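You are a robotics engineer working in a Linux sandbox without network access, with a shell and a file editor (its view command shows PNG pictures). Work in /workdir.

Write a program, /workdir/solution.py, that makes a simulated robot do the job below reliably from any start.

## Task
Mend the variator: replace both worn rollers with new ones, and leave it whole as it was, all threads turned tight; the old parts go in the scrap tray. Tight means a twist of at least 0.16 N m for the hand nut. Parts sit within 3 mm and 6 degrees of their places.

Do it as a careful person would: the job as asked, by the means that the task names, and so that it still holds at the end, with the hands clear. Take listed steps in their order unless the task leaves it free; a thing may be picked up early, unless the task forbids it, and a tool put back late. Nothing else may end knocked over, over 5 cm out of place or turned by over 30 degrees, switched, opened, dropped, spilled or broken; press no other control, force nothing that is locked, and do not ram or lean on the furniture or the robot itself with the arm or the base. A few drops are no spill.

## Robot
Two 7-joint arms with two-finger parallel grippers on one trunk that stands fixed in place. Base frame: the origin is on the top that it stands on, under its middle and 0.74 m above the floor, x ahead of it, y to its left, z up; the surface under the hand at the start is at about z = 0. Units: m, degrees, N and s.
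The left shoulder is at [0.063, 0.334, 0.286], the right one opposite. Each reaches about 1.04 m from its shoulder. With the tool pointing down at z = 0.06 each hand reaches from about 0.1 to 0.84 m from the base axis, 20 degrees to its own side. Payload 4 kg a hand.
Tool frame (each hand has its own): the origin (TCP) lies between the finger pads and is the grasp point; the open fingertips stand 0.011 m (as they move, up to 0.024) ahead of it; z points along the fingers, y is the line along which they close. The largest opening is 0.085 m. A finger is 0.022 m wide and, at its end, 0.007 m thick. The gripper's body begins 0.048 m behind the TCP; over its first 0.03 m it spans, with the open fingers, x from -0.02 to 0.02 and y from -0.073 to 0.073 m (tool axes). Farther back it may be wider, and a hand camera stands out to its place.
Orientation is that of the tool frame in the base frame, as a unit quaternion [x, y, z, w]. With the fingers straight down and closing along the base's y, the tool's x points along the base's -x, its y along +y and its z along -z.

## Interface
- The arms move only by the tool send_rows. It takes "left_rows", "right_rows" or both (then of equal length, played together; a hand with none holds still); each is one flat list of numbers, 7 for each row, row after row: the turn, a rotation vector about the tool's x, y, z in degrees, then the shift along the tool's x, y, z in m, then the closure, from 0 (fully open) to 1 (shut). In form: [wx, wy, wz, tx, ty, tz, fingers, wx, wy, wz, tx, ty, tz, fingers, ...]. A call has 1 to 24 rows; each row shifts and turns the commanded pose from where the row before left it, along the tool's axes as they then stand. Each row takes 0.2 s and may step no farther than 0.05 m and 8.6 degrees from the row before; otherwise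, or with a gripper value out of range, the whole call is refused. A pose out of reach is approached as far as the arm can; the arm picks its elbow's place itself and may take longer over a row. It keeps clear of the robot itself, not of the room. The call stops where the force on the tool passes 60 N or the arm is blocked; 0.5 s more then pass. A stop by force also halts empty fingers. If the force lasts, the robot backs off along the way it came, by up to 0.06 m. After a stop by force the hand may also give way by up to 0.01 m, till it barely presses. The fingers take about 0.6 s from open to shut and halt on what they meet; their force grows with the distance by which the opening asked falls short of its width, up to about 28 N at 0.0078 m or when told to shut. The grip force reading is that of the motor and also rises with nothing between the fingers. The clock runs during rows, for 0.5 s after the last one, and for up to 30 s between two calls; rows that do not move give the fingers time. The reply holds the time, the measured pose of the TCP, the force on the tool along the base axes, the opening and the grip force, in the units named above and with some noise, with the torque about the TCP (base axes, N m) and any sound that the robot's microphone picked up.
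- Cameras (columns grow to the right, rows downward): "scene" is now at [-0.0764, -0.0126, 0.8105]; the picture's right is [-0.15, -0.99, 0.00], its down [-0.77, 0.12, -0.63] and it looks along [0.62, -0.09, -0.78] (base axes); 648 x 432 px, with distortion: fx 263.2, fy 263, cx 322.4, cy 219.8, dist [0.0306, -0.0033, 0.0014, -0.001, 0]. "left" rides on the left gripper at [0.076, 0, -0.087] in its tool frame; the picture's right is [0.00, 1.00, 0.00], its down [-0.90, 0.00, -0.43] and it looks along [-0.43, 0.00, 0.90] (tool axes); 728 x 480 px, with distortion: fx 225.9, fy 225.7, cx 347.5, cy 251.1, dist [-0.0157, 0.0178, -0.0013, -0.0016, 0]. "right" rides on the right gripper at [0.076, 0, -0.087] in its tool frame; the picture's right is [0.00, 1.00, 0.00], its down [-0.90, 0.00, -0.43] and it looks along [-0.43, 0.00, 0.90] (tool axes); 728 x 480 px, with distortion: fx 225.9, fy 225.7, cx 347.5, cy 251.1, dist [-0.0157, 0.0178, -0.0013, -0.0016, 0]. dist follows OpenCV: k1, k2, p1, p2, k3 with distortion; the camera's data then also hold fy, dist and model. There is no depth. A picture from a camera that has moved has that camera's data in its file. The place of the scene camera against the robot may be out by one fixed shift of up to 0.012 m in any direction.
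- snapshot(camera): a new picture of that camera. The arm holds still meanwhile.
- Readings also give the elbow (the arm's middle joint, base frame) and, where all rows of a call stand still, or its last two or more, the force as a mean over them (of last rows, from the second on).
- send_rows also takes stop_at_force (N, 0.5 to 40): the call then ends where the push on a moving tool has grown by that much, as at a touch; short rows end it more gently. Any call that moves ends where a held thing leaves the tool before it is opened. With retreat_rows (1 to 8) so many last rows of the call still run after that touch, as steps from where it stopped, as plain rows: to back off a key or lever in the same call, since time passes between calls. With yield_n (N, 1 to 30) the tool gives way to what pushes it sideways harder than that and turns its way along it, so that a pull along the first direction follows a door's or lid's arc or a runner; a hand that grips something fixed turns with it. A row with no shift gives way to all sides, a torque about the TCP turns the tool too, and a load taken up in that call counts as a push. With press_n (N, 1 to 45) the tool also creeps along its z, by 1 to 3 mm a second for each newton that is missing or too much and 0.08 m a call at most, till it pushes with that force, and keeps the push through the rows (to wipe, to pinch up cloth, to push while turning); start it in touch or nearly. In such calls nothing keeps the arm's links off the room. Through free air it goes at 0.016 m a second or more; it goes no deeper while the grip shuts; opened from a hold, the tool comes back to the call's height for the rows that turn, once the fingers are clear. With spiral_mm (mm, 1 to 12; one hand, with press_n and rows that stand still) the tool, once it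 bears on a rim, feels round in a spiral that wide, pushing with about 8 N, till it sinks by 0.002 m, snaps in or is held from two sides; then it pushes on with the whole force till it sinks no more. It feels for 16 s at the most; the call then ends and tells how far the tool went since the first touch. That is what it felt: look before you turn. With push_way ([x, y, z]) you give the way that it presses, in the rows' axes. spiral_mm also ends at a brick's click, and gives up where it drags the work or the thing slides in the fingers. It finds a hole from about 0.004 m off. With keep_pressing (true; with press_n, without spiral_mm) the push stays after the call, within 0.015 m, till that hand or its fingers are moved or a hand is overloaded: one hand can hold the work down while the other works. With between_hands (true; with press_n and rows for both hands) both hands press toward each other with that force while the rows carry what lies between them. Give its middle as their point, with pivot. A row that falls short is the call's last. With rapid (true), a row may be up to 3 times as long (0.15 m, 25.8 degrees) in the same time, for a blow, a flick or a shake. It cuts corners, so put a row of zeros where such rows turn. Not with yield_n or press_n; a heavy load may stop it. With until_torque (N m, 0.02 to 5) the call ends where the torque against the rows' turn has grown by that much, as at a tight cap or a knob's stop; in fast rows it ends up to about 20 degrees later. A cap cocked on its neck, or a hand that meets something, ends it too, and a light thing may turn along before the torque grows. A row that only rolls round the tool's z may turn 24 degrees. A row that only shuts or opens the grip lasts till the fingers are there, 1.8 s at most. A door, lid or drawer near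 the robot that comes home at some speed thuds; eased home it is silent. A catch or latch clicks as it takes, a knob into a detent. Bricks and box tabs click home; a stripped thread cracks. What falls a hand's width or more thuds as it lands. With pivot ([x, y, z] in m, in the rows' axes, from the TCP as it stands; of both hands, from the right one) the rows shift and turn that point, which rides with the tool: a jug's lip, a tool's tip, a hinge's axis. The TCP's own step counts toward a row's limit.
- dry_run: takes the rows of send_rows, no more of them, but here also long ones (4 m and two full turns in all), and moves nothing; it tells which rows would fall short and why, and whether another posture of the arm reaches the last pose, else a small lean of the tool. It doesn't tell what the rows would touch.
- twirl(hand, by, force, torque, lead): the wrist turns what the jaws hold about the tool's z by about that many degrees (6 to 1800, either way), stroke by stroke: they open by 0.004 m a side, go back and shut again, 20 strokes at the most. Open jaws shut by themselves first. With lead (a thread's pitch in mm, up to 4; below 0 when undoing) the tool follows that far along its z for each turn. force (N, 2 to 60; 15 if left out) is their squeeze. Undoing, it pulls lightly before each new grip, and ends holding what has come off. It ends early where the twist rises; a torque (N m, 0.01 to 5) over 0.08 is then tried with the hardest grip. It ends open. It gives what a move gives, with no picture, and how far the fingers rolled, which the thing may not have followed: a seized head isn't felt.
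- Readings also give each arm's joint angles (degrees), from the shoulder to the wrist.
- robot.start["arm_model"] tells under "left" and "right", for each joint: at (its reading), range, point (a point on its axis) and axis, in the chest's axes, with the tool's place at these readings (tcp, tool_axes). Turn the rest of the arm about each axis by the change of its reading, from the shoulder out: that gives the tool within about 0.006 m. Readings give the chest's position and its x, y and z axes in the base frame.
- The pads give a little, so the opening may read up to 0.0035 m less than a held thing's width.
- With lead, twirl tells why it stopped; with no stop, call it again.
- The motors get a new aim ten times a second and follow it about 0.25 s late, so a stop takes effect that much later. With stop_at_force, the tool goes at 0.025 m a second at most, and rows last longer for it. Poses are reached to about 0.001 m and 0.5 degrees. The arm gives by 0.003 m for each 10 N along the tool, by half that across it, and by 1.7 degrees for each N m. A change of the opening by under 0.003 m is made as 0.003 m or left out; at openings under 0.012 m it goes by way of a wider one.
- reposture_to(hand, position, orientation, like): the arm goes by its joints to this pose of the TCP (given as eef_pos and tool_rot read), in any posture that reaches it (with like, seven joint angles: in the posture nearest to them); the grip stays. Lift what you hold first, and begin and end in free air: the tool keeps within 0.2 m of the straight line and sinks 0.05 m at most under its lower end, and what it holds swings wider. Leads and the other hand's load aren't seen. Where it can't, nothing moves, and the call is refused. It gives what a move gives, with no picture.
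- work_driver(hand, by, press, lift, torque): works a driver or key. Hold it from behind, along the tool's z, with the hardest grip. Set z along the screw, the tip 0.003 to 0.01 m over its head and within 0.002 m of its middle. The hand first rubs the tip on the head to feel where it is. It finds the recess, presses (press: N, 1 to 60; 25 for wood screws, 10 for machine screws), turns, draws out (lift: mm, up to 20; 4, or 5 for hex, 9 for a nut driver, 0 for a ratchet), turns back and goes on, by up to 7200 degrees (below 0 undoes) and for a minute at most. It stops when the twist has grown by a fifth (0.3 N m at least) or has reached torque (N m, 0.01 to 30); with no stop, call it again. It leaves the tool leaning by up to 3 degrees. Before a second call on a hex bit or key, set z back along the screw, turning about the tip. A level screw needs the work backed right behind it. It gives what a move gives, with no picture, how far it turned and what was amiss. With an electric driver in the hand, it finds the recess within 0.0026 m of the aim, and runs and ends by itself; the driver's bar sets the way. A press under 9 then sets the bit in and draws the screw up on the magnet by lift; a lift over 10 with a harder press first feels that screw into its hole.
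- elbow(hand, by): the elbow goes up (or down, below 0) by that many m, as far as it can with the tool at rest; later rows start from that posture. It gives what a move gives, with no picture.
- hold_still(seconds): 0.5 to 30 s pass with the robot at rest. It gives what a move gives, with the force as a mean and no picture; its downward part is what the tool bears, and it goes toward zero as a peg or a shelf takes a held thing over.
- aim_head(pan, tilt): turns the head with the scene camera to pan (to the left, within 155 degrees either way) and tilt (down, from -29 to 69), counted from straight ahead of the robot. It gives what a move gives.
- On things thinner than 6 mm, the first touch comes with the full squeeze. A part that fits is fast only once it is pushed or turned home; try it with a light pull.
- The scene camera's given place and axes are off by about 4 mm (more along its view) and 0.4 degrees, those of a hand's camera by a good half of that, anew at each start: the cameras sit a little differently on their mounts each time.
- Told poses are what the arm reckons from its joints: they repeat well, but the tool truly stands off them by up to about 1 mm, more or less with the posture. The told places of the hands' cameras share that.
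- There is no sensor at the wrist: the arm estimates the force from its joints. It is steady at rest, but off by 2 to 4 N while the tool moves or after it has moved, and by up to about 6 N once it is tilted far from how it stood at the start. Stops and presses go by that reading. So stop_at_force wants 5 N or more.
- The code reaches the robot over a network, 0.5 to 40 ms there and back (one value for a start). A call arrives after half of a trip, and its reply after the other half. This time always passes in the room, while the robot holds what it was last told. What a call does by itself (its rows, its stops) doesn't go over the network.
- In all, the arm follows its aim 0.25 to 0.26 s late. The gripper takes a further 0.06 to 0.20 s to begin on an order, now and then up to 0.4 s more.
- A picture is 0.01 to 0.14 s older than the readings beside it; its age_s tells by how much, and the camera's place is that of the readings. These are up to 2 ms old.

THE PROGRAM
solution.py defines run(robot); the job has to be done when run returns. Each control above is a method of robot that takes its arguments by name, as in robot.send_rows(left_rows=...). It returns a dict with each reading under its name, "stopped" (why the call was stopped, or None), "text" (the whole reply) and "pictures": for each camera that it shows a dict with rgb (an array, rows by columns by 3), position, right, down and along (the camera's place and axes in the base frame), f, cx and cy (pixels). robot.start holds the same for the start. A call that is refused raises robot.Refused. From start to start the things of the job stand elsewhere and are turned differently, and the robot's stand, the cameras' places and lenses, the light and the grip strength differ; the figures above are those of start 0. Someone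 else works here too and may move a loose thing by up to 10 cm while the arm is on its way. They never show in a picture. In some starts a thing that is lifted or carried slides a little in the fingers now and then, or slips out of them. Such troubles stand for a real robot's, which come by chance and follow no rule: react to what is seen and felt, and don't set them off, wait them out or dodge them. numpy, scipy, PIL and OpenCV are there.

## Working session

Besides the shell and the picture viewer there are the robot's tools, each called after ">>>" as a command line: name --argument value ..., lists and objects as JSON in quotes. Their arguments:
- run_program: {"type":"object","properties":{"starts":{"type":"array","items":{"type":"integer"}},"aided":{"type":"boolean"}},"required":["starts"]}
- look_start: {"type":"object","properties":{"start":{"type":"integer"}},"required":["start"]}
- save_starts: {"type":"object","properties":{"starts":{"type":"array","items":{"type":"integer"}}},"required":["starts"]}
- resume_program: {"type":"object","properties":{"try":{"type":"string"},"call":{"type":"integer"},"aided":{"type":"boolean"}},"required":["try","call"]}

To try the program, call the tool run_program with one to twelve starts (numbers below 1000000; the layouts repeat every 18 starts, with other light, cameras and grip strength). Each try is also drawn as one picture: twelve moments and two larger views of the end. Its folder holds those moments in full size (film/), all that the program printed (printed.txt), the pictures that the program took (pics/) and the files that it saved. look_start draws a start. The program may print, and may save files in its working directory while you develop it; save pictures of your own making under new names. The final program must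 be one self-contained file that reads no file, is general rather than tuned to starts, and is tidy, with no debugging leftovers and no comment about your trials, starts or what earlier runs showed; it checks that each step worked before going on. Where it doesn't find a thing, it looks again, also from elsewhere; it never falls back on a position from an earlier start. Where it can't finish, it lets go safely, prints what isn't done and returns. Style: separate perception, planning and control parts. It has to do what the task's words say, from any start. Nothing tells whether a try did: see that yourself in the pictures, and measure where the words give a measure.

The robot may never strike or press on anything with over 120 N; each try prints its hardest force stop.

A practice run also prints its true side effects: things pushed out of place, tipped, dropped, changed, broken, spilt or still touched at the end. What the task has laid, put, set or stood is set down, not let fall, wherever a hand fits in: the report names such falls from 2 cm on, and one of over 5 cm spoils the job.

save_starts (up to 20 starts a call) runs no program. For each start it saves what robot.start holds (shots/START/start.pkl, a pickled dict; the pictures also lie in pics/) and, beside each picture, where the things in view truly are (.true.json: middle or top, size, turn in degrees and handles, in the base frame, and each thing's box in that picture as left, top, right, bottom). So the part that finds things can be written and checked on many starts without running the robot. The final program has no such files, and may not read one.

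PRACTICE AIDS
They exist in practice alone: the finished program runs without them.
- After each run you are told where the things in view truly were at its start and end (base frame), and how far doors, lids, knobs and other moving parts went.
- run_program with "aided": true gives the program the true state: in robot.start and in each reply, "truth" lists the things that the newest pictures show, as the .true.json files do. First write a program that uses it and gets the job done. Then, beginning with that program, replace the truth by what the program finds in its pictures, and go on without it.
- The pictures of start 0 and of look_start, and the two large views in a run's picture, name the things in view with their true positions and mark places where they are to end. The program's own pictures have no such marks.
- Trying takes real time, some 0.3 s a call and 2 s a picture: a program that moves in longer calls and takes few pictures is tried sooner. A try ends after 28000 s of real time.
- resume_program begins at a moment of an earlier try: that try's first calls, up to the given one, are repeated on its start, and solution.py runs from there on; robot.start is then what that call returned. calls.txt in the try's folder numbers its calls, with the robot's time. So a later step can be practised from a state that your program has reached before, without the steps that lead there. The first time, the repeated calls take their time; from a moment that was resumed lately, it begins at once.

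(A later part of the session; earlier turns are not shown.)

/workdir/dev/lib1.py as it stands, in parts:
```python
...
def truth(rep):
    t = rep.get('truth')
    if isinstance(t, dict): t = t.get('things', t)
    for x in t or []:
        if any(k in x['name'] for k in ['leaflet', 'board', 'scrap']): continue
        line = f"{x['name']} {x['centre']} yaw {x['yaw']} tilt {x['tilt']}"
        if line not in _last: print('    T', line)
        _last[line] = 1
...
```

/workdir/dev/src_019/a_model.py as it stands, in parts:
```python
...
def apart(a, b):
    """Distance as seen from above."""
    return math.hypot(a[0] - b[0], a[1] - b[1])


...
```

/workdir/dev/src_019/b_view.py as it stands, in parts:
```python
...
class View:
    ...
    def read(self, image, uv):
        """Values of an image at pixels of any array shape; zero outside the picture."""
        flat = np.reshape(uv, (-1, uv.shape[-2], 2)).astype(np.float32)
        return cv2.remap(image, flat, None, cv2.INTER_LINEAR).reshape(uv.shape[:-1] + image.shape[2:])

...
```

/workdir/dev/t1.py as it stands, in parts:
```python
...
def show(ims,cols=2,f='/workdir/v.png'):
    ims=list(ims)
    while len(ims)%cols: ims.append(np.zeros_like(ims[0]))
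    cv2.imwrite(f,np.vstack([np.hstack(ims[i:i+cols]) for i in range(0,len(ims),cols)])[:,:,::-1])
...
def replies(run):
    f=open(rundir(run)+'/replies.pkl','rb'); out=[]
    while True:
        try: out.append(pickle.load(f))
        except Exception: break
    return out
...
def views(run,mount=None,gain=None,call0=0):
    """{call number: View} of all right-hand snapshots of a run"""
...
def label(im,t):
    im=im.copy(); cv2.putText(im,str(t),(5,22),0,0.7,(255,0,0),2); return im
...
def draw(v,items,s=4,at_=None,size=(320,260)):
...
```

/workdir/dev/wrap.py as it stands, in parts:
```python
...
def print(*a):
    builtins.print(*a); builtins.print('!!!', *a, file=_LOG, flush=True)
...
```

>>> run_program --starts '[0,1,2,3,4,5]' --aided true

```text
start 0: the program ran to its end; ended at 409 s after 271 calls; force stops 0; side effects: none; picture: runs/020_start0/film.png
truly, at the start (base frame, m): fan pulley middle [0.52, -0.23, 0.053], turned 0.0 degrees; sliding pulley middle [0.52, -0.23, 0.089], turned 0.0 degrees; variator roller middle [0.691, -0.253, 0.02], turned 44.0 degrees; variator roller middle [0.614, -0.189, 0.02], turned -89.0 degrees; dust cover middle [0.52, -0.23, 0.116], turned 0.0 degrees; clamp washer middle [0.52, -0.23, 0.14], turned 0.0 degrees; hand nut middle [0.52, -0.23, 0.152], turned 0.0 degrees; scrap top [0.79, -0.08, 0.013], turned 0.0 degrees; variator leaflet middle [0.563, 0.157, 0.133], turned -9.0 degrees; variator board middle [0.52, -0.155, 0.011], turned 0.0 degrees; variator stand middle [0.52, -0.23, 0.082], turned 0.0 degrees
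truly, at the end (base frame, m): fan pulley middle [0.519, -0.23, 0.053], turned 2.0 degrees; pulley boss middle [0.52, -0.229, 0.088], turned 3.0 degrees; sliding pulley middle [0.52, -0.229, 0.089], turned 3.0 degrees; variator roller middle [0.559, -0.228, 0.093], turned 3.0 degrees; variator roller middle [0.513, -0.175, 0.091], turned 64.0 degrees; variator roller middle [0.498, -0.197, 0.093], turned 123.0 degrees; variator roller middle [0.48, -0.231, 0.093], turned -177.0 degrees; variator roller middle [0.614, -0.189, 0.02], turned -89.0 degrees; variator roller middle [0.541, -0.262, 0.093], turned -57.0 degrees; ramp plate middle [0.507, -0.082, 0.021], turned 0.0 degrees; dust cover middle [0.37, -0.123, 0.029], turned 0.0 degrees; clamp washer middle [0.67, -0.117, 0.012], turned -1.0 degrees; hand nut middle [0.628, -0.062, 0.018], turned -4.0 degrees; worn roller middle [0.793, -0.075, 0.025], turned 0.0 degrees; worn roller middle [0.764, -0.098, 0.024], turned -178.0 degrees; scrap top [0.79, -0.08, 0.013], turned 0.0 degrees
Trying again: the worn roller slipped out of the fingers.
Trying again: the new roller slipped out of the fingers.
Trying again: the fingers did not get hold of the new roller.
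Trying again: the fingers did not get hold of the new roller.
Trying again: the fingers did not get hold of the new roller.
Trying again: the fingers did not get hold of the new roller.
Trying again: the fingers did not get hold of the new roller.
Trying again: the fingers did not get hold of the new roller.
Trying again: the fingers did not get hold of the new roller.
Trying again: the fingers did not get hold of the new roller.
Trying again: the fingers did not get hold of the new roller.
Trying again: the fingers did not get hold of the new roller.
Trying again: the fingers did not get hold of the new roller.
Trying again: the fingers did not get hold of the new roller.
Trying again: the fingers did not get hold of the new roller.
Could not fit the new rollers: the fingers did not get hold of the new roller. Not done: fit the new rollers; put the ramp plate on; put the dust cover on; put the washer on; screw the hand nut tight; check the whole.

start 1: the program ran to its end; ended at 314 s after 197 calls; force stops 0; side effects: none; picture: runs/020_start1/film.png
truly, at the start (base frame, m): fan pulley middle [0.52, -0.23, 0.053], turned 0.0 degrees; sliding pulley middle [0.52, -0.23, 0.089], turned 0.0 degrees; variator roller middle [0.444, -0.349, 0.009], turned -33.0 degrees; variator roller middle [0.698, -0.306, 0.021], turned -115.0 degrees; dust cover middle [0.52, -0.23, 0.116], turned 0.0 degrees; clamp washer middle [0.52, -0.23, 0.14], turned 0.0 degrees; hand nut middle [0.52, -0.23, 0.152], turned 0.0 degrees; scrap top [0.79, -0.08, 0.013], turned 0.0 degrees; variator leaflet middle [0.607, 0.155, 0.133], turned 1.0 degrees; variator board middle [0.52, -0.155, 0.011], turned 0.0 degrees; variator stand middle [0.52, -0.23, 0.082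], turned 0.0 degrees
truly, at the end (base frame, m): fan pulley middle [0.52, -0.23, 0.053], turned 0.0 degrees; pulley boss middle [0.52, -0.23, 0.088], turned 3.0 degrees; sliding pulley middle [0.52, -0.23, 0.089], turned -6.0 degrees; variator roller middle [0.558, -0.234, 0.093], turned -6.0 degrees; variator roller middle [0.444, -0.349, 0.009], turned -33.0 degrees; variator roller middle [0.504, -0.195, 0.093], turned 114.0 degrees; variator roller middle [0.482, -0.226, 0.093], turned 174.0 degrees; variator roller middle [0.699, -0.304, 0.02], turned -115.0 degrees; variator roller middle [0.536, -0.266, 0.093], turned -66.0 degrees; ramp plate middle [0.509, -0.082, 0.021], turned 0.0 degrees; dust cover middle [0.37, -0.123, 0.029], turned 0.0 degrees; clamp washer middle [0.67, -0.141, 0.012], turned 1.0 degrees; hand nut middle [0.628, -0.09, 0.018], turned -5.0 degrees; worn roller middle [0.814, -0.085, 0.025], turned -92.0 degrees; worn roller middle [0.474, -0.249, 0.093], turned -95.0 degrees; scrap top [0.79, -0.08, 0.013], turned 0.0 degrees
Trying again: the worn roller slipped out of the fingers.
Trying again: the worn roller slipped out of the fingers.
Trying again: the fingers did not get hold of the worn roller.
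Trying again: the fingers did not get hold of the worn roller.
Trying again: the fingers did not get hold of the worn roller.
Trying again: the fingers did not get hold of the worn roller.
Trying again: the fingers did not get hold of the worn roller.
Trying again: the fingers did not get hold of the worn roller.
Trying again: the fingers did not get hold of the worn roller.
Trying again: the fingers did not get hold of the worn roller.
Trying again: the fingers did not get hold of the worn roller.
Could not put the worn rollers in the scrap tray: the fingers did not get hold of the worn roller. Not done: put the worn rollers in the scrap tray; fit the new rollers; put the ramp plate on; put the dust cover on; put the washer on; screw the hand nut tight; check the whole.

start 2: the program ran to its end; ended at 397 s after 266 calls; force stops 0; side effects: none; picture: runs/020_start2/film.png
truly, at the start (base frame, m): fan pulley middle [0.52, -0.23, 0.053], turned 0.0 degrees; sliding pulley middle [0.52, -0.23, 0.089], turned 0.0 degrees; variator roller middle [0.641, -0.149, 0.02], turned 126.0 degrees; variator roller middle [0.625, -0.19, 0.02], turned 85.0 degrees; dust cover middle [0.52, -0.23, 0.116], turned 0.0 degrees; clamp washer middle [0.52, -0.23, 0.14], turned 0.0 degrees; hand nut middle [0.52, -0.23, 0.152], turned 0.0 degrees; scrap top [0.79, -0.08, 0.013], turned 0.0 degrees; variator leaflet middle [0.49, 0.144, 0.133], turned -5.0 degrees; variator board middle [0.52, -0.155, 0.011], turned 0.0 degrees
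truly, at the end (base frame, m): fan pulley middle [0.519, -0.231, 0.053], turned 2.0 degrees; pulley boss middle [0.519, -0.23, 0.088], turned 2.0 degrees; sliding pulley middle [0.519, -0.231, 0.089], turned 2.0 degrees; variator roller middle [0.558, -0.23, 0.094], turned 2.0 degrees; variator roller middle [0.64, -0.149, 0.02], turned 126.0 degrees; variator roller middle [0.499, -0.198, 0.093], turned 121.0 degrees; variator roller middle [0.48, -0.232, 0.093], turned -178.0 degrees; variator roller middle [0.517, -0.179, 0.093], turned -54.0 degrees; variator roller middle [0.54, -0.263, 0.093], turned -58.0 degrees; ramp plate middle [0.509, -0.081, 0.021], turned 0.0 degrees; dust cover middle [0.372, -0.124, 0.029], turned 0.0 degrees; clamp washer middle [0.269, -0.058, 0.012], turned 1.0 degrees; hand nut middle [0.629, -0.063, 0.018], turned -3.0 degrees; worn roller middle [0.556, -0.208, 0.1], turned 80.0 degrees; worn roller middle [0.778, -0.08, 0.025], turned 94.0 degrees; scrap top [0.79, -0.08, 0.013], turned 0.0 degrees
Trying again: the worn roller slipped out of the fingers.
Trying again: the fingers did not get hold of the worn roller.
Trying again: the worn roller slipped out of the fingers.
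Trying again: the new roller slipped out of the fingers.
Trying again: the fingers did not get hold of the new roller.
Trying again: the fingers did not get hold of the new roller.
Trying again: the fingers did not get hold of the new roller.
Trying again: the fingers did not get hold of the new roller.
Trying again: the fingers did not get hold of the new roller.
Trying again: the fingers did not get hold of the new roller.
Trying again: the fingers did not get hold of the new roller.
Trying again: the fingers did not get hold of the new roller.
Trying again: the fingers did not get hold of the new roller.
Trying again: the fingers did not get hold of the new roller.
Trying again: the fingers did not get hold of the new roller.
Trying again: the fingers did not get hold of the new roller.
Trying again: the fingers did not get hold of the new roller.
Could not fit the new rollers: the fingers did not get hold of the new roller. Not done: fit the new rollers; put the ramp plate on; put the dust cover on; put the washer on; screw the hand nut tight; check the whole.

start 3: the program ran to its end; ended at 313 s after 193 calls; force stops 0; side effects: none; picture: runs/020_start3/film.png
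truly, at the start (base frame, m): fan pulley middle [0.52, -0.23, 0.053], turned 0.0 degrees; sliding pulley middle [0.52, -0.23, 0.089], turned 0.0 degrees; variator roller middle [0.64, -0.148, 0.02], turned -132.0 degrees; variator roller middle [0.696, -0.313, 0.02], turned -41.0 degrees; dust cover middle [0.52, -0.23, 0.116], turned 0.0 degrees; clamp washer middle [0.52, -0.23, 0.14], turned 0.0 degrees; hand nut middle [0.52, -0.23, 0.152], turned 0.0 degrees; scrap top [0.79, -0.08, 0.013], turned 0.0 degrees; variator leaflet middle [0.581, 0.148, 0.133], turned -3.0 degrees
truly, at the end (base frame, m): fan pulley middle [0.521, -0.23, 0.053], turned -1.0 degrees; pulley boss middle [0.52, -0.229, 0.088], turned -5.0 degrees; sliding pulley middle [0.52, -0.229, 0.089], turned -4.0 degrees; variator roller middle [0.558, -0.233, 0.094], turned -3.0 degrees; variator roller middle [0.64, -0.148, 0.02], turned -132.0 degrees; variator roller middle [0.503, -0.194, 0.093], turned 116.0 degrees; variator roller middle [0.482, -0.226, 0.093], turned 176.0 degrees; variator roller middle [0.696, -0.312, 0.02], turned -41.0 degrees; variator roller middle [0.537, -0.264, 0.094], turned -64.0 degrees; ramp plate middle [0.511, -0.081, 0.021], turned 0.0 degrees; dust cover middle [0.372, -0.122, 0.029], turned -1.0 degrees; clamp washer middle [0.271, -0.057, 0.012], turned -1.0 degrees; hand nut middle [0.63, -0.06, 0.018], turned -6.0 degrees; worn roller middle [0.559, -0.21, 0.1], turned 37.0 degrees; worn roller middle [0.471, -0.25, 0.091], turned -118.0 degrees; scrap top [0.79, -0.08, 0.013], turned 0.0 degrees
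Trying again: the worn roller slipped out of the fingers.
Trying again: the fingers did not get hold of the worn roller.
Trying again: the fingers did not get hold of the worn roller.
Trying again: the fingers did not get hold of the worn roller.
Trying again: the fingers did not get hold of the worn roller.
Trying again: the fingers did not get hold of the worn roller.
Trying again: the fingers did not get hold of the worn roller.
Trying again: the fingers did not get hold of the worn roller.
Trying again: the fingers did not get hold of the worn roller.
Trying again: the fingers did not get hold of the worn roller.
Trying again: the fingers did not get hold of the worn roller.
Trying again: the worn roller slipped out of the fingers.
Could not put the worn rollers in the scrap tray: the worn roller slipped out of the fingers. Not done: put the worn rollers in the scrap tray; fit the new rollers; put the ramp plate on; put the dust cover on; put the washer on; screw the hand nut tight; check the whole.

start 4: the program ran to its end; ended at 408 s after 274 calls; force stops 0; side effects: none; picture: runs/020_start4/film.png
truly, at the start (base frame, m): fan pulley middle [0.52, -0.23, 0.053], turned 0.0 degrees; sliding pulley middle [0.52, -0.23, 0.089], turned 0.0 degrees; variator roller middle [0.652, -0.221, 0.02], turned -120.0 degrees; variator roller middle [0.698, -0.235, 0.02], turned -57.0 degrees; dust cover middle [0.52, -0.23, 0.116], turned 0.0 degrees; clamp washer middle [0.52, -0.23, 0.14], turned 0.0 degrees; hand nut middle [0.52, -0.23, 0.152], turned 0.0 degrees; scrap top [0.79, -0.08, 0.013], turned 0.0 degrees; variator leaflet middle [0.511, 0.148, 0.133], turned 7.0 degrees; variator stand middle [0.52, -0.23, 0.082], turned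 0.0 degrees; variator board middle [0.52, -0.155, 0.011], turned 0.0 degrees
truly, at the end (base frame, m): fan pulley middle [0.519, -0.23, 0.053], turned 1.0 degrees; pulley boss middle [0.519, -0.23, 0.088], turned 0.0 degrees; sliding pulley middle [0.519, -0.231, 0.089], turned 5.0 degrees; variator roller middle [0.556, -0.227, 0.093], turned 5.0 degrees; variator roller middle [0.537, -0.193, 0.097], turned -40.0 degrees; variator roller middle [0.498, -0.199, 0.093], turned 125.0 degrees; variator roller middle [0.482, -0.233, 0.093], turned -175.0 degrees; variator roller middle [0.697, -0.235, 0.02], turned -57.0 degrees; variator roller middle [0.542, -0.263, 0.093], turned -55.0 degrees; ramp plate middle [0.404, -0.1, 0.021], turned 0.0 degrees; dust cover middle [0.254, -0.124, 0.029], turned 0.0 degrees; clamp washer middle [0.573, -0.064, 0.012], turned -1.0 degrees; hand nut middle [0.506, -0.057, 0.018], turned -4.0 degrees; worn roller middle [0.795, -0.069, 0.024], turned -90.0 degrees; worn roller middle [0.768, -0.098, 0.022], turned -179.0 degrees; scrap top [0.79, -0.08, 0.013], turned 0.0 degrees
Trying again: the worn roller slipped out of the fingers.
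Trying again: the worn roller slipped out of the fingers.
Trying again: the worn roller slipped out of the fingers.
Trying again: the new roller slipped out of the fingers.
Trying again: the fingers did not get hold of the new roller.
Trying again: the fingers did not get hold of the new roller.
Trying again: the fingers did not get hold of the new roller.
Trying again: the fingers did not get hold of the new roller.
Trying again: the fingers did not get hold of the new roller.
Trying again: the fingers did not get hold of the new roller.
Trying again: the fingers did not get hold of the new roller.
Trying again: the fingers did not get hold of the new roller.
Trying again: the fingers did not get hold of the new roller.
Trying again: the fingers did not get hold of the new roller.
Trying again: the fingers did not get hold of the new roller.
Trying again: the fingers did not get hold of the new roller.
Trying again: the fingers did not get hold of the new roller.
Could not fit the new rollers: the fingers did not get hold of the new roller. Not done: fit the new rollers; put the ramp plate on; put the dust cover on; put the washer on; screw the hand nut tight; check the whole.

start 5: the program ran to its end; ended at 298 s after 190 calls; force stops 0; side effects: none; picture: runs/020_start5/film.png
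truly, at the start (base frame, m): fan pulley middle [0.47, -0.23, 0.053], turned 0.0 degrees; sliding pulley middle [0.47, -0.23, 0.089], turned 0.0 degrees; variator roller middle [0.586, -0.158, 0.02], turned -70.0 degrees; variator roller middle [0.665, -0.305, 0.02], turned 44.0 degrees; dust cover middle [0.47, -0.23, 0.116], turned 0.0 degrees; clamp washer middle [0.47, -0.23, 0.14], turned 0.0 degrees; hand nut middle [0.47, -0.23, 0.152], turned 0.0 degrees; scrap top [0.74, -0.08, 0.013], turned 0.0 degrees; variator stand middle [0.47, -0.23, 0.082], turned 0.0 degrees; variator leaflet middle [0.538, 0.154, 0.133], turned -1.0 degrees; variator board middle [0.47, -0.155, 0.011], turned 0.0 degrees
truly, at the end (base frame, m): fan pulley middle [0.471, -0.231, 0.053], turned -2.0 degrees; pulley boss middle [0.471, -0.23, 0.088], turned -2.0 degrees; sliding pulley middle [0.471, -0.231, 0.089], turned -7.0 degrees; variator roller middle [0.509, -0.235, 0.093], turned -6.0 degrees; variator roller middle [0.586, -0.158, 0.02], turned -70.0 degrees; variator roller middle [0.455, -0.195, 0.093], turned 113.0 degrees; variator roller middle [0.433, -0.226, 0.093], turned 173.0 degrees; variator roller middle [0.665, -0.305, 0.02], turned 44.0 degrees; variator roller middle [0.486, -0.266, 0.093], turned -67.0 degrees; ramp plate middle [0.462, -0.083, 0.021], turned 1.0 degrees; dust cover middle [0.325, -0.124, 0.029], turned 0.0 degrees; clamp washer middle [0.625, -0.081, 0.012], turned 0.0 degrees; hand nut middle [0.564, -0.057, 0.018], turned -4.0 degrees; worn roller middle [0.475, -0.178, 0.093], turned -42.0 degrees; worn roller middle [0.447, -0.262, 0.093], turned -127.0 degrees; scrap top [0.74, -0.08, 0.013], turned 0.0 degrees
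Trying again: the worn roller slipped out of the fingers.
Trying again: the fingers did not get hold of the worn roller.
Trying again: the fingers did not get hold of the worn roller.
Trying again: the fingers did not get hold of the worn roller.
Trying again: the fingers did not get hold of the worn roller.
Trying again: the fingers did not get hold of the worn roller.
Trying again: the fingers did not get hold of the worn roller.
Trying again: the fingers did not get hold of the worn roller.
Trying again: the fingers did not get hold of the worn roller.
Trying again: the fingers did not get hold of the worn roller.
Trying again: the fingers did not get hold of the worn roller.
Trying again: the fingers did not get hold of the worn roller.
Could not put the worn rollers in the scrap tray: the fingers did not get hold of the worn roller. Not done: put the worn rollers in the scrap tray; fit the new rollers; put the ramp plate on; put the dust cover on; put the washer on; screw the hand nut tight; check the whole.
```

```bash
cd /workdir; for s in 0 1; do echo == $s; n=$(grep -n "did not get hold" runs/020_start$s/log.txt | head -1 | cut -d: -f1); sed -n "$((n-13)),$((n+1))p" runs/020_start$s/log.txt | cut -c1-200; done; for s in 0 1 2 3 4 5; do echo == $s; grep -B1 "did not get hold" runs/020_start$s/log.txt | grep send | awk '{print $5,$6,$7,$8,$9,$10}' | tr '\n' ';' | cut -c1-700; echo; done
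```

```text
== 0
    variator <[518.5, -228.0, 65.7] ax[0.0, 0.0] sp-0.0> [519.2, -228.3]
    blobs new roller [[<[581.4, -202.5, 113.5] ax[-50.4, -27.1] sp27.1> 0.1069] [<[516.4, -175.3, 94.4] ax[46.2, -28.2] sp144.7> 0.8393]]
    blobs worn roller [[<[459.4, -183.4, 113.1] ax[42.8, 37.4] sp37.8> 0.1818]]
    channels [518.5, -228.0] 1.5 31.5 [n None n n None n] [<[516.4, -175.3, 94.4] ax[46.2, -28.2] sp144.7>]
    pick new roller <[516.4, -175.3, 94.4] ax[46.2, -28.2] sp144.7> G(T<[516.4, -175.3, 126.8] y-118.2 l0.0> cost=167)
128 234.0 send 3  [480.4, -242.4, 167.4] y-118.2 g31.9 F[-1.3, -1.1, 0.8] Tz0.11 j-15,42 cpu0.4 
129 snap 
    blobs new roller [[<[614.9, -185.9, 20.4] ax[-35.0, 45.3] sp134.7> 0.3777] [<[517.6, -176.2, 95.3] ax[-45.2, 27.2] sp161.0> 0.7788] [<[550.0, -275.6, 101.5] ax[-18.5, 30.1] sp119.0> 0.4282]]
    pick new roller <[517.6, -176.2, 95.3] ax[-45.2, 27.2] sp161.0> G(T<[517.6, -176.2, 126.8] y-118.2 l0.0> cost=170)
130 235.8 send 4  [517.8, -175.4, 172.2] y-118.2 g31.9 F[-0.9, -0.2, 2.2] Tz0.05 j-16,35  
131 236.5 send 1  [517.8, -176.5, 149.1] y-118.2 g31.9 F[-2.6, 0.5, 1.4] Tz0.12 j-15,35  
132 238.0 send 5 stop_=6.0 [517.8, -175.9, 127.1] y-118.2 g31.9 F[0.5, 1.3, 2.4] Tz0.06 j-14,34  
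133 239.2 send 1  [519.8, -176.4, 131.4] y-118.2 g0.0 F[0.8, -0.3, 8.0] Tz0.15 j-14,34  
!!! Trying again: the fingers did not get hold of the new roller.
134 240.7 send 1  [519.8, -176.5, 131.0] y-118.2 g31.9 F[-0.5, -0.5, 1.7] Tz0.26 j-14,34  
== 1
    variator <[518.9, -227.7, 65.9] ax[0.0, 0.0] sp0.0> [519.5, -228.3]
    blobs new roller []
    blobs worn roller [[<[477.9, -256.1, 93.3] ax[51.0, -26.1] sp-22.8> 0.973]]
    channels [518.9, -227.7] 1.5 31.5 [n None n n None n] [<[477.9, -256.1, 93.3] ax[51.0, -26.1] sp-22.8>]
    pick worn roller <[477.9, -256.1, 93.3] ax[51.0, -26.1] sp-22.8> G(T<[477.9, -256.1, 127.0] y-108.6 l0.0> cost=157)
108 218.3 send 3  [441.2, -322.9, 166.3] y-118.6 g31.9 F[0.2, -0.7, 1.2] Tz-0.06 j-6,58  
109 snap 
    blobs worn roller [[<[378.9, -132.5, 59.3] ax[41.0, -10.0] sp-2.3> 0.3] [<[478.0, -255.9, 95.8] ax[-51.6, 25.0] sp-95.3> 0.9245]]
    pick worn roller <[478.0, -255.9, 95.8] ax[-51.6, 25.0] sp-95.3> G(T<[478.0, -255.9, 127.1] y-108.6 l0.0> cost=156)
110 219.8 send 3  [477.3, -255.0, 171.7] y-108.4 g28.9 F[-1.1, -0.3, 1.8] Tz-0.14 j-9,57  
111 220.6 send 1  [477.9, -255.9, 149.2] y-108.4 g28.9 F[0.8, 1.1, 1.3] Tz-0.15 j-9,57  
112 222.1 send 5 stop_=6.0 [478.5, -255.9, 127.1] y-108.4 g28.9 F[0.7, 0.0, 2.6] Tz0.03 j-9,56  
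113 223.2 send 1  [478.8, -255.7, 128.6] y-108.4 g0.0 F[-0.1, 0.5, 3.5] Tz-0.04 j-9,56  
!!! Trying again: the fingers did not get hold of the worn roller.
114 224.1 send 1  [478.6, -255.9, 127.1] y-108.4 g31.9 F[-0.1, 1.6, 0.8] Tz-0.06 j-9,56  
== 0
[519.8, -176.4, 131.4] y-118.2 g0.0 F[0.8,;[517.6, -175.5, 128.1] y-38.3 g0.0 F[-0.4,;[512.7, -174.5, 128.5] y-188.1 g0.0 F[-2.0,;[513.3, -175.4, 129.3] y-268.3 g0.0 F[1.6,;[515.2, -173.2, 129.1] y-148.2 g0.0 F[-1.4,;[513.0, -174.8, 126.7] y-118.4 g0.0 F[0.8,;[512.6, -174.0, 128.6] y-158.0 g0.0 F[-1.0,;[511.3, -169.6, 126.7] y-88.2 g0.0 F[0.2,;[512.6, -172.3, 128.9] y-58.6 g0.0 F[0.0,;[512.3, -174.0, 129.0] y-188.3 g0.0 F[-0.3,;[513.0, -172.9, 126.8] y-118.4 g0.0 F[-0.7,;[512.8, -175.2, 129.1] y-268.1 g0.0 F[-1.0,;[512.1, -174.5, 128.6] y-238.0 g0.0 F[-0.8,;[512.1, -174.4, 249.8] y-238.0 g44.1 F[-1.8,;

== 1
[478.8, -255.7, 128.6] y-108.4 g0.0 F[-0.1,;[473.6, -254.8, 129.0] y-28.4 g0.0 F[-0.4,;[470.7, -257.6, 128.4] y-138.5 g0.0 F[-0.6,;[471.9, -251.5, 129.6] y-178.7 g0.0 F[-1.1,;[472.2, -251.1, 128.3] y-108.4 g0.0 F[0.7,;[471.6, -249.6, 128.9] y-178.7 g0.0 F[-0.1,;[471.6, -249.3, 128.4] y-208.5 g0.0 F[0.5,;[468.3, -254.7, 128.3] y-138.6 g0.0 F[-0.2,;[477.8, -245.3, 130.8] y-138.5 g0.0 F[-1.0,;[477.3, -245.8, 250.6] y-138.5 g44.1 F[-2.1,;

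== 2
[558.2, -206.0, 136.7] y-180.7 g0.0 F[0.0,;[518.7, -178.5, 128.9] y-138.3 g0.0 F[1.1,;[516.8, -176.5, 129.0] y-168.3 g0.0 F[1.9,;[517.9, -176.6, 128.7] y-98.2 g0.0 F[-0.1,;[517.1, -175.6, 129.0] y-18.5 g0.0 F[0.9,;[518.3, -174.0, 130.0] y-48.4 g0.0 F[2.0,;[517.1, -175.0, 129.4] y-18.3 g0.0 F[1.0,;[518.4, -173.6, 128.6] y-108.2 g0.0 F[0.3,;[520.8, -177.3, 128.5] y-138.4 g0.0 F[0.9,;[520.1, -179.3, 129.1] y-48.2 g0.0 F[1.5,;[518.7, -180.6, 130.4] y-78.2 g0.0 F[1.8,;[520.7, -175.8, 129.1] y-108.3 g0.0 F[1.4,;[516.9, -178.9, 129.0] y-138.3 g0.0 F[0.9,;[516.8, -180.3, 128.9] y-48.4 g0.0 F[2.0,;[517.1, -180.3, 250.0] y-48.4 g44.0 F[0.8,;

== 3
[561.7, -204.9, 135.7] y-169.6 g0.0 F[0.5,;[561.1, -206.5, 135.8] y-139.8 g0.0 F[-0.5,;[558.6, -211.4, 135.3] y-110.0 g0.0 F[-2.2,;[559.2, -206.2, 135.7] y-179.4 g0.0 F[-0.5,;[559.7, -205.9, 135.6] y-139.8 g0.0 F[-1.1,;[559.3, -206.0, 135.6] y-170.0 g0.0 F[-0.5,;[558.3, -204.7, 135.2] y-140.0 g0.0 F[-0.7,;[559.5, -206.9, 135.0] y-179.8 g0.0 F[-0.7,;[559.0, -206.7, 135.5] y-139.8 g0.0 F[0.3,;[562.8, -207.0, 135.6] y-169.7 g0.0 F[2.3,;

== 4
[541.0, -193.6, 133.2] y-147.0 g0.0 F[0.2,;stop_=6.0 [539.6, -193.4, 128.5] y-106.8 g34.9;[541.1, -197.8, 133.9] y-136.5 g0.0 F[-1.0,;[542.1, -187.2, 134.4] y-76.9 g0.0 F[0.5,;[536.6, -191.5, 133.9] y-76.9 g0.0 F[-0.6,;[544.3, -193.9, 133.8] y-166.7 g0.0 F[0.7,;[540.0, -196.5, 133.4] y-136.9 g0.0 F[0.6,;[545.5, -195.3, 133.3] y-167.1 g0.0 F[1.7,;[540.9, -189.3, 133.2] y-76.9 g0.0 F[1.2,;[540.9, -187.9, 134.1] y-76.4 g0.0 F[-0.1,;[537.5, -197.4, 134.2] y-106.9 g0.0 F[0.3,;[537.9, -196.7, 133.3] y-136.8 g0.0 F[0.4,;[544.1, -192.5, 133.1] y-167.3 g0.0 F[2.5,;[541.8, -192.4, 250.3] y-167.3 g43.9 F[-0.1,;

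== 5
[472.2, -176.5, 129.1] y-190.1 g0.0 F[0.8,;[474.1, -176.3, 128.2] y-110.2 g0.0 F[0.7,;[475.8, -176.8, 128.0] y-140.4 g0.0 F[2.0,;[476.3, -178.6, 129.5] y-220.4 g0.0 F[1.0,;[476.1, -179.5, 128.9] y-249.8 g0.0 F[0.7,;[473.2, -179.8, 129.2] y-220.0 g0.0 F[1.3,;[473.3, -178.6, 128.3] y-140.2 g0.0 F[0.7,;[473.9, -180.4, 128.6] y-70.0 g0.0 F[1.0,;[477.1, -173.8, 128.4] y-110.5 g0.0 F[0.6,;[478.5, -174.2, 128.5] y-110.0 g0.0 F[0.1,;[478.9, -179.4, 128.5] y-140.0 g0.0 F[1.7,;[477.9, -179.8, 250.6] y-140.1 g44.0 F[0.9,;
```

```bash
cd /workdir; cat > dev/pk.py <<'E'
exec(open('/workdir/dev/t1.py').read())
ims=[]
for s,pos in ((0,(0.513,-0.175,0.091)),(1,(0.474,-0.249,0.093)),(2,(0.517,-0.179,0.093)),(3,(0.471,-0.25,0.091)),(4,(0.537,-0.193,0.097)),(5,(0.475,-0.178,0.093))):
    run=f'020_start{s}'
    V=views(run); ks=sorted(V)
    v=V[ks[-1]]
    print(s,[(x['name'],np.round(np.array(x['centre'])*1000).tolist(),x.get('tilt')) for x in (v.truth.get('things') if isinstance(v.truth,dict) else v.truth or []) if 'roller' in x['name'] and apart(x['centre'],pos)<0.01])
    ims.append(label(draw(v,[],4,pos,(250,230)),s))
show(ims,3)
E
python dev/pk.py
```

```text
0 [('variator roller', [513.0, -175.0, 91.0], 90)]
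1 [('worn roller', [474.0, -249.0, 93.0], 34)]
2 [('variator roller', [518.0, -179.0, 93.0], 12)]
3 []
4 [('variator roller', [537.0, -193.0, 97.0], 85)]
5 [('worn roller', [477.0, -179.0, 93.0], 124)]
```

View /workdir/v.png

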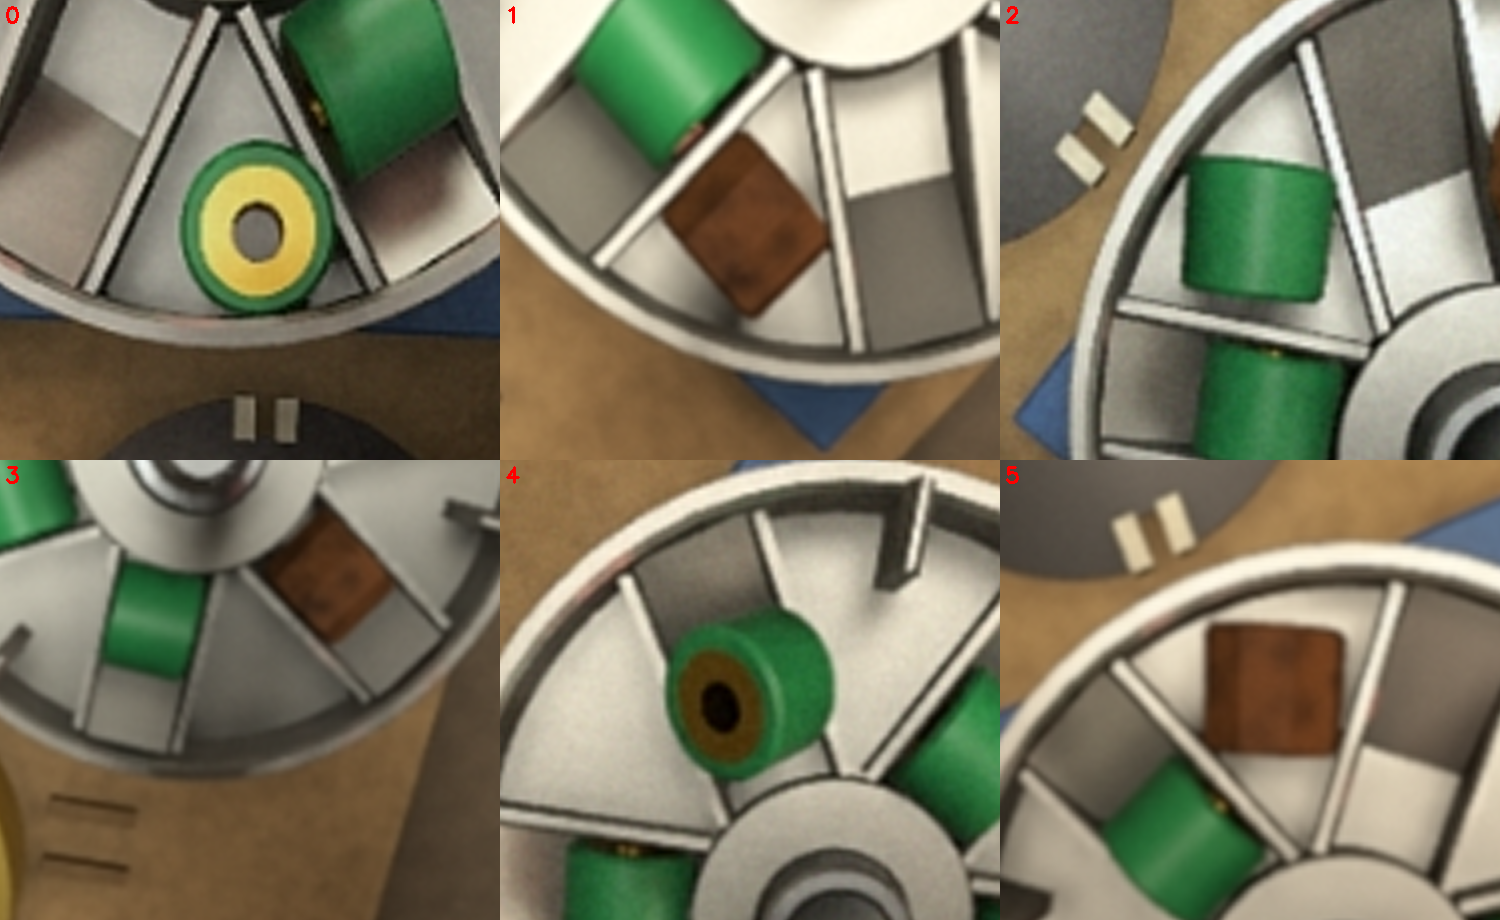

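```bash
cd /workdir; for s in 3 4; do echo == $s; n=$(grep -n "did not get hold" runs/020_start$s/log.txt | head -1 | cut -d: -f1); sed -n "$((n-17)),$((n+1))p" runs/020_start$s/log.txt | grep -v send | cut -c1-260;  done; echo; grep -n "INJ\|!!!\|pick\|T worn" runs/020_start4/log.txt | cut -c1-160 | head -24;  grep -n "INJ\|!!!\|pick\|T worn" runs/020_start2/log.txt | cut -c1-160 | head -24
```

```text
== 3
83 snap 
      T variator roller [559, -230, 94] yaw 1.0 tilt 9
      T worn roller [557, -208, 100] yaw 131.0 tilt 91
      T worn roller [501, -262, 94] yaw -120.0 tilt 2
    variator <[520.9, -228.8, 65.9] ax[-0.0, 0.0] sp0.0> [521.0, -229.0]
    blobs new roller []
    blobs worn roller [[<[559.1, -205.1, 93.5] ax[-48.1, 21.6] sp165.0> 0.7955]]
    channels [520.9, -228.8] 0 30 [n None n n w n] [<[559.1, -205.1, 93.5] ax[-48.1, 21.6] sp165.0>]
    pick worn roller <[559.1, -205.1, 93.5] ax[-48.1, 21.6] sp165.0> G(T<[559.1, -205.1, 128.7] y-139.7 l0.0> cost=186)
85 snap 
    blobs worn roller [[<[558.6, -206.6, 92.0] ax[-23.7, 16.1] sp178.9> 0.878]]
    pick worn roller <[558.6, -206.6, 92.0] ax[-23.7, 16.1] sp178.9> G(T<[558.6, -206.6, 128.7] y-169.7 l0.0> cost=187)
!!! Trying again: the fingers did not get hold of the worn roller.
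== 4
145 snap 
      T variator roller [539, -194, 97] yaw 30.0 tilt 122
    variator <[517.8, -229.4, 65.8] ax[0.0, 0.0] sp-0.0> [518.8, -229.7]
    blobs new roller [[<[537.5, -194.3, 101.8] ax[-41.4, 27.5] sp120.8> 0.741]]
    blobs worn roller []
    channels [517.8, -229.4] 3 33 [n None n n None n] [<[537.5, -194.3, 101.8] ax[-41.4, 27.5] sp120.8>]
    pick new roller <[537.5, -194.3, 101.8] ax[-41.4, 27.5] sp120.8> G(T<[537.5, -194.3, 128.6] y-136.8 l0.0> cost=187)
147 snap 
    blobs new roller [[<[538.5, -193.7, 98.0] ax[-43.3, 24.4] sp118.8> 0.9091]]
    pick new roller <[538.5, -193.7, 98.0] ax[-43.3, 24.4] sp118.8> G(T<[538.5, -193.7, 128.6] y-146.8 l0.0> cost=190)
!!! Trying again: the fingers did not get hold of the new roller.

123:      T worn roller [539, -198, 93] yaw 60.0 tilt 3
124:      T worn roller [501, -262, 93] yaw -120.0 tilt 3
134:77 168.5 send 10  [554.8, -192.4, 173.9] y-119.9 g0.0 F[0.2, -2.4, 0.6] Tz-0.25 j-18,35  INJECTED drop of worn roller over the pulley
135:!!! Trying again: the worn roller slipped out of the fingers.
147:      T worn roller [556, -206, 101] yaw 34.0 tilt 91
148:      T worn roller [501, -263, 93] yaw -119.0 tilt 3
153:    pick worn roller <[556.7, -205.1, 93.5] ax[-44.4, -33.6] sp-121.8> G(T<[556.7, -205.1, 128.9] y-139.9 l0.0> cost=173)
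157:    pick worn roller <[555.7, -206.1, 94.8] ax[33.7, -43.4] sp-51.9> G(T<[555.7, -206.1, 128.9] y-139.9 l0.0> cost=175)
164:      T worn roller [809, -80, 106] yaw -85.0 tilt 94
184:101 203.7 send 10  [492.5, -269.7, 163.6] y-118.5 g0.0 F[0.2, -1.5, 0.4] Tz-0.14 j-15,46  INJECTED drop of worn roller over the pulley
185:!!! Trying again: the worn roller slipped out of the fingers.
190:      T worn roller [501, -266, 97] yaw -92.0 tilt 56
195:    pick worn roller <[501.5, -264.5, 103.3] ax[-12.9, 15.5] sp120.7> G(T<[503.4, -269.2, 126.9] y-68.5 l0.0> cost=178)
199:    pick worn roller <[501.0, -265.8, 102.8] ax[-15.8, 9.0] sp123.2> G(T<[501.0, -265.8, 118.8] y-78.5 l0.0> cost=133)
205:!!! Trying again: the worn roller slipped out of the fingers.
216:      T worn roller [795, -69, 24] yaw -90.0 tilt 124
217:      T worn roller [501, -267, 97] yaw -65.0 tilt 71
222:    pick worn roller <[500.9, -265.3, 103.4] ax[-13.2, 15.2] sp119.0> G(T<[500.9, -265.3, 118.8] y-78.8 l0.0> cost=128)
226:    pick worn roller <[500.6, -266.1, 102.0] ax[-17.3, 8.5] sp120.4> G(T<[500.6, -266.1, 118.7] y-78.8 l0.0> cost=132)
233:      T worn roller [766, -81, 92] yaw -164.0 tilt 75
259:    pick new roller <[650.3, -220.2, 20.3] ax[-48.6, 30.4] sp-46.8> G(T<[651.7, -218.0, 41.9] y-122.0 l-7.0> cost=11)
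263:    pick new roller <[651.5, -221.0, 20.4] ax[49.4, -29.0] sp-46.7> G(T<[652.9, -218.7, 41.9] y-120.4 l-7.0> cost=7)
276:141 252.7 send 10  [551.8, -197.0, 174.3] y-116.8 g0.0 F[-0.6, -1.3, 0.9] Tz0.03 j-8,44  INJECTED drop of new roller over the pulley
277:!!! Trying again: the new roller slipped out of the fingers.
121:      T worn roller [539, -198, 93] yaw 60.0 tilt 3
122:      T worn roller [501, -263, 93] yaw -120.0 tilt 3
132:78 171.4 send 10  [561.0, -199.6, 169.3] y-120.4 g0.0 F[0.6, 0.1, -0.7] Tz0.07 j-18,36  INJECTED drop of worn roller over the pulley
133:!!! Trying again: the worn roller slipped out of the fingers.
139:      T worn roller [557, -208, 101] yaw 82.0 tilt 62
144:    pick worn roller <[556.2, -209.0, 103.7] ax[-45.8, 29.8] sp131.6> G(T<[556.2, -209.0, 128.9] y-130.4 l0.0> cost=177)
148:    pick worn roller <[557.1, -207.4, 91.4] ax[-28.4, 11.3] sp179.6> G(T<[557.1, -207.4, 128.8] y-180.4 l0.0> cost=182)
153:!!! Trying again: the fingers did not get hold of the worn roller.
161:      T worn roller [558, -209, 100] yaw 75.0 tilt 66
162:      T worn roller [501, -262, 93] yaw -120.0 tilt 3
172:98 197.2 send 10  [510.9, -284.6, 162.6] y-120.8 g0.0 F[0.6, 1.3, 0.0] Tz0.04 j-16,45  INJECTED drop of worn roller over the pulley
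173:!!! Trying again: the worn roller slipped out of the fingers.
185:      T worn roller [557, -208, 100] yaw 79.0 tilt 66
186:      T worn roller [512, -280, 104] yaw -123.0 tilt 16
200:    pick worn roller <[512.7, -283.4, 123.4] ax[-34.9, -45.3] sp-140.1> G(T<[512.7, -283.4, 129.1] y-40.8 l0.0> cost=168)
204:    pick worn roller <[512.8, -283.4, 123.0] ax[-32.9, -46.7] sp-116.3> G(T<[512.8, -283.4, 129.1] y-40.8 l0.0> cost=169)
211:      T worn roller [806, -82, 90] yaw 100.0 tilt 29
236:    pick new roller <[624.5, -190.7, 20.4] ax[-56.7, 8.5] sp-21.4> G(T<[626.0, -181.0, 39.7] y-98.6 l-27.0> cost=31)
240:    pick new roller <[623.5, -190.9, 20.4] ax[-56.9, 6.4] sp166.1> G(T<[624.6, -181.1, 39.7] y-96.4 l-27.0> cost=27)
253:132 244.7 send 10  [530.7, -181.0, 174.6] y-118.3 g0.0 F[0.6, 0.9, -1.1] Tz0.04 j-14,37  INJECTED drop of new roller over the pulley
254:!!! Trying again: the new roller slipped out of the fingers.
264:    pick new roller <[517.8, -178.2, 92.3] ax[20.3, -53.5] sp48.8> G(T<[517.8, -178.2, 126.8] y-138.3 l0.0> cost=169)
268:    pick new roller <[517.8, -178.8, 92.3] ax[19.8, -53.8] sp-124.2> G(T<[517.8, -178.8, 126.8] y-138.3 l0.0> cost=170)
273:!!! Trying again: the fingers did not get hold of the new roller.
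```

```bash
cd /workdir; for s in 3 4; do echo == $s; n=$(grep -n "did not get hold" runs/020_start$s/log.txt | head -1 | cut -d: -f1); sed -n "$((n-4)),$((n+2))p" runs/020_start$s/log.txt | cut -c1-260;  done; sed -n 157,163p runs/020_start4/log.txt;  sed -n 199,205p runs/020_start4/log.txt; python - <<'E'
exec(open('/workdir/dev/t1.py').read())
R=replies('020_start3')
for n in (88,89,90): print(R[n][1], R[n][2]['text'][:900]); print()
E
```

```text
== 3
86 186.2 send 9  [558.7, -206.4, 174.4] y-169.8 g34.8 F[0.3, 0.3, 0.4] Tz-0.01 j-5,-6  
87 186.9 send 1  [559.0, -206.3, 151.1] y-169.7 g34.8 F[-0.8, -1.0, -0.7] Tz-0.21 j-5,-6  
88 188.4 send 5 stop_=6.0 [558.9, -206.7, 128.4] y-169.7 g34.8 F[0.2, -1.3, -0.2] Tz0.03 j-5,-6  
89 189.6 send 1  [561.7, -204.9, 135.7] y-169.6 g0.0 F[0.5, 0.7, 8.7] Tz-0.16 j-5,-6  
!!! Trying again: the fingers did not get hold of the worn roller.
90 191.7 send 1  [561.9, -204.8, 136.8] y-169.6 g32.0 F[-0.1, -0.6, -1.5] Tz-0.07 j-5,-6  
91 192.8 send 3  [558.8, -206.9, 149.1] y-169.7 g32.0 F[0.4, -0.9, -1.8] Tz-0.23 j-4,-6  
== 4
148 259.4 send 6  [538.0, -193.4, 173.4] y-146.6 g36.7 F[0.6, -2.2, 0.6] Tz-0.34 j-1,17  
149 260.1 send 1  [538.5, -193.5, 150.6] y-146.6 g36.7 F[0.0, -2.0, 0.9] Tz-0.34 j-1,17  
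150 261.6 send 5 stop_=6.0 [538.8, -193.4, 127.9] y-146.6 g36.7 F[-0.7, -1.6, 0.5] Tz-0.2 j-1,17  
151 262.7 send 1  [541.0, -193.6, 133.2] y-147.0 g0.0 F[0.2, -3.0, 8.7] Tz-0.19 j-1,16  
!!! Trying again: the fingers did not get hold of the new roller.
152 264.8 send 1  [541.1, -193.6, 134.5] y-147.0 g32.0 F[-0.9, -2.3, -0.1] Tz-0.15 j-1,16  
153 265.7 send 2  [538.9, -193.4, 148.9] y-147.0 g32.0 F[0.2, -1.1, 0.0] Tz-0.14 j-1,17  
    pick worn roller <[555.7, -206.1, 94.8] ax[33.7, -43.4] sp-51.9> G(T<[555.7, -206.1, 128.9] y-139.9 l0.0> cost=175)
84 175.5 send 5  [555.6, -206.6, 173.6] y-140.1 g32.0 F[0.4, -1.7, 1.1] Tz0.04 j-12,20  
85 176.2 send 1  [555.8, -205.8, 151.0] y-140.0 g32.0 F[-0.5, -1.9, 0.3] Tz0.03 j-12,19  
86 177.7 send 5 stop_=6.0 [555.2, -206.5, 128.7] y-140.0 g32.0 F[-2.2, -1.5, -0.2] Tz-0.14 j-12,19  
87 178.8 send 1  [555.7, -206.2, 129.2] y-140.0 g21.6 F[-1.4, -1.2, 0.9] Tz-0.16 j-12,19  
88 183.0 send 17  [801.7, -80.0, 133.3] y-179.9 g21.6 F[-1.5, -1.5, 0.4] Tz-0.08 j2,-21  
89 snap 
    pick worn roller <[501.0, -265.8, 102.8] ax[-15.8, 9.0] sp123.2> G(T<[501.0, -265.8, 118.8] y-78.5 l0.0> cost=133)
108 210.1 send 7  [501.5, -266.3, 163.7] y-78.3 g34.9 F[-0.5, -0.5, 2.0] Tz-0.1 j-24,80  
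109 210.9 send 1  [500.8, -265.8, 140.8] y-78.2 g34.9 F[-0.6, -1.9, 0.7] Tz0.01 j-24,79  
110 212.7 send 5 stop_=6.0 [501.4, -265.1, 121.4] y-78.8 g34.9 F[-1.8, -1.9, 2.8] Tz-0.01 j-23,78  stopped in row 5 (right hand): the force on the tool changed by as muc
111 213.8 send 1  [500.4, -265.0, 123.5] y-78.8 g24.8 F[-3.1, -0.2, 5.2] Tz0.01 j-23,78  
112 214.7 send 22  [501.6, -266.2, 179.1] y-78.8 g0.0 F[-0.2, -1.5, -0.3] Tz-0.04 j-25,80  stopped in row 3 (right hand): the held thing left the tool; the comma
!!! Trying again: the worn roller slipped out of the fingers.
{'right_rows': [-0.011412614488288356, -0.0010242961495862068, 0.006936338958785916, -4.3552071575247986e-05, 2.3434488076068405e-05, 0.00444193298378856, 0.5898719469940676, -0.011412614488288382, -0.0010242961495862107, 0.006936338958788396, -4.346987779224598e-05, 2.2554976651489866e-05, 0.004441938341916918, 0.5898719469940676, -0.011412614488288345, -0.0010242961495862107, 0.006936338958786301, -4.3387790390703174e-05, 2.167545423309436e-05, 0.004441943523387892, 0.5898719469940676, -0.011412614488288361, -0.0010242961495862107, 0.006936338958786323, -4.330580937583761e-05, 2.0795920869010054e-05, 0.004441948528201151, 0.5898719469940676, -0.01141261448828836, -0.0010242961495862107, 0.00693633895878734, -4.3223934751424054e-05, 1.9916376607254094e-05, 0.004441953356356443, 0.5898719469940676], 'stop_at_force': 6.0} clock: 188.4
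left_eef_pos: [0.4798, 0.1498, 0.4198]
left_tool_rot: [-0.002, 1.0, -0.001, 0.0]
left_ft_force: [-0.4, -1.0, 0.9]
left_torque: [0.03, 0.12, -0.1]
left_finger_gap: 0.0853
left_grip_force: 0.0
left_joint angles: [25.4, 20.2, 4.0, 60.9, -1.5, 98.9, 157.9]
left_elbow: [0.194, 0.2719, 0.681]
right_eef_pos: [0.5589, -0.2067, 0.1284]
right_tool_rot: [0.996, 0.09, -0.001, -0.001]
right_ft_force: [0.2, -1.3, -0.2]
right_torque: [0.16, -0.11, 0.03]
right_finger_gap: 0.0348
right_grip_force: 0.0
right_joint angles: [10.9, 37.9, -4.6, 87.3, 3.3, 55.0, -6.1]
right_elbow: [0.3139, -0.287, 0.6181]
right joints allow a turn about the tool's z of: [220.0, -220.0]
chest position: [-0.0, -0.0, 0.2858]
chest axes: [[1.0, 0.0, 0.0], [0.0, 1.0, 0.0], [0.0, 0.0, 1.0]]
head pan, tilt: [-8.1, 48.1]

{'right_rows': [0.0, 0.0, 0.0, 0.0, 0.0, 0.0, 1.0]} clock: 189.6
left_eef_pos: [0.4798, 0.1497, 0.4199]
left_tool_rot: [-0.002, 1.0, -0.001, 0.0]
left_ft_force: [-0.3, -1.0, 1.0]
left_mean force: [-0.33, -1.03, 0.95]
left_torque: [0.04, 0.12, -0.11]
left_finger_gap: 0.0853
left_grip_force: 0.1
left_joint angles: [25.4, 20.2, 4.0, 60.9, -1.5, 98.9, 157.9]
left_elbow: [0.194, 0.2719, 0.681]
right_eef_pos: [0.5617, -0.2049, 0.1357]
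right_tool_rot: [0.996, 0.091, 0.004, -0.002]
right_ft_force: [0.5, 0.7, 8.7]
right_mean force: [0.31, -0.33, 5.96]
right_torque: [-0.03, -0.05, -0.16]
right_finger_gap: 0.0
right_grip_force: 35.1
right_joint angles: [10.9, 37.3, -4.7, 86.9, 3.2, 55.4, -6.1]
right_elbow: [0.311, -0.287, 0.6209]
right joints allow a turn about the tool's z of: [220.0, -220.0]
chest position: [-0.0, -0.0, 0.2858]
chest axes: [[1.0, 0.0, 0.0002], [0.0, 1.0, -0.0001], [-0.0002, 0.0001, 1.0]]
head pan, tilt: [-8.1, 48.1]

{'right_rows': [0.0, 0.0, 0.0, 0.0, 0.0, 0.0, 0.6239717978848414]} clock: 191.7
left_eef_pos: [0.4798, 0.1497, 0.4198]
left_tool_rot: [-0.002, 1.0, -0.001, 0.0]
left_ft_force: [-0.3, -1.0, 0.9]
left_mean force: [-0.34, -1.02, 0.97]
left_torque: [0.04, 0.12, -0.1]
left_finger_gap: 0.0853
left_grip_force: 0.0
left_joint angles: [25.4, 20.2, 4.0, 60.9, -1.5, 98.9, 157.9]
left_elbow: [0.194, 0.2719, 0.681]
right_eef_pos: [0.5619, -0.2048, 0.1368]
right_tool_rot: [0.996, 0.091, 0.004, -0.002]
right_ft_force: [-0.1, -0.6, -1.5]
right_mean force: [-0.07, -0.65, -1.18]
right_torque: [-0.12, -0.02, -0.07]
right_finger_gap: 0.032
right_grip_force: 0.1
right_joint angles: [10.9, 37.3, -4.7, 86.7, 3.2, 55.7, -6.0]
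right_elbow: [0.311, -0.287, 0.6209]
right joints allow a turn about the tool's z of: [220.0, -220.0]
chest position: [-0.0, -0.0, 0.2858]
chest axes: [[1.0, 0.0, 0.0], [0.0, 1.0, 0.0], [0.0, 0.0, 1.0]]
head pan, tilt: [-8.1, 48.1]
```

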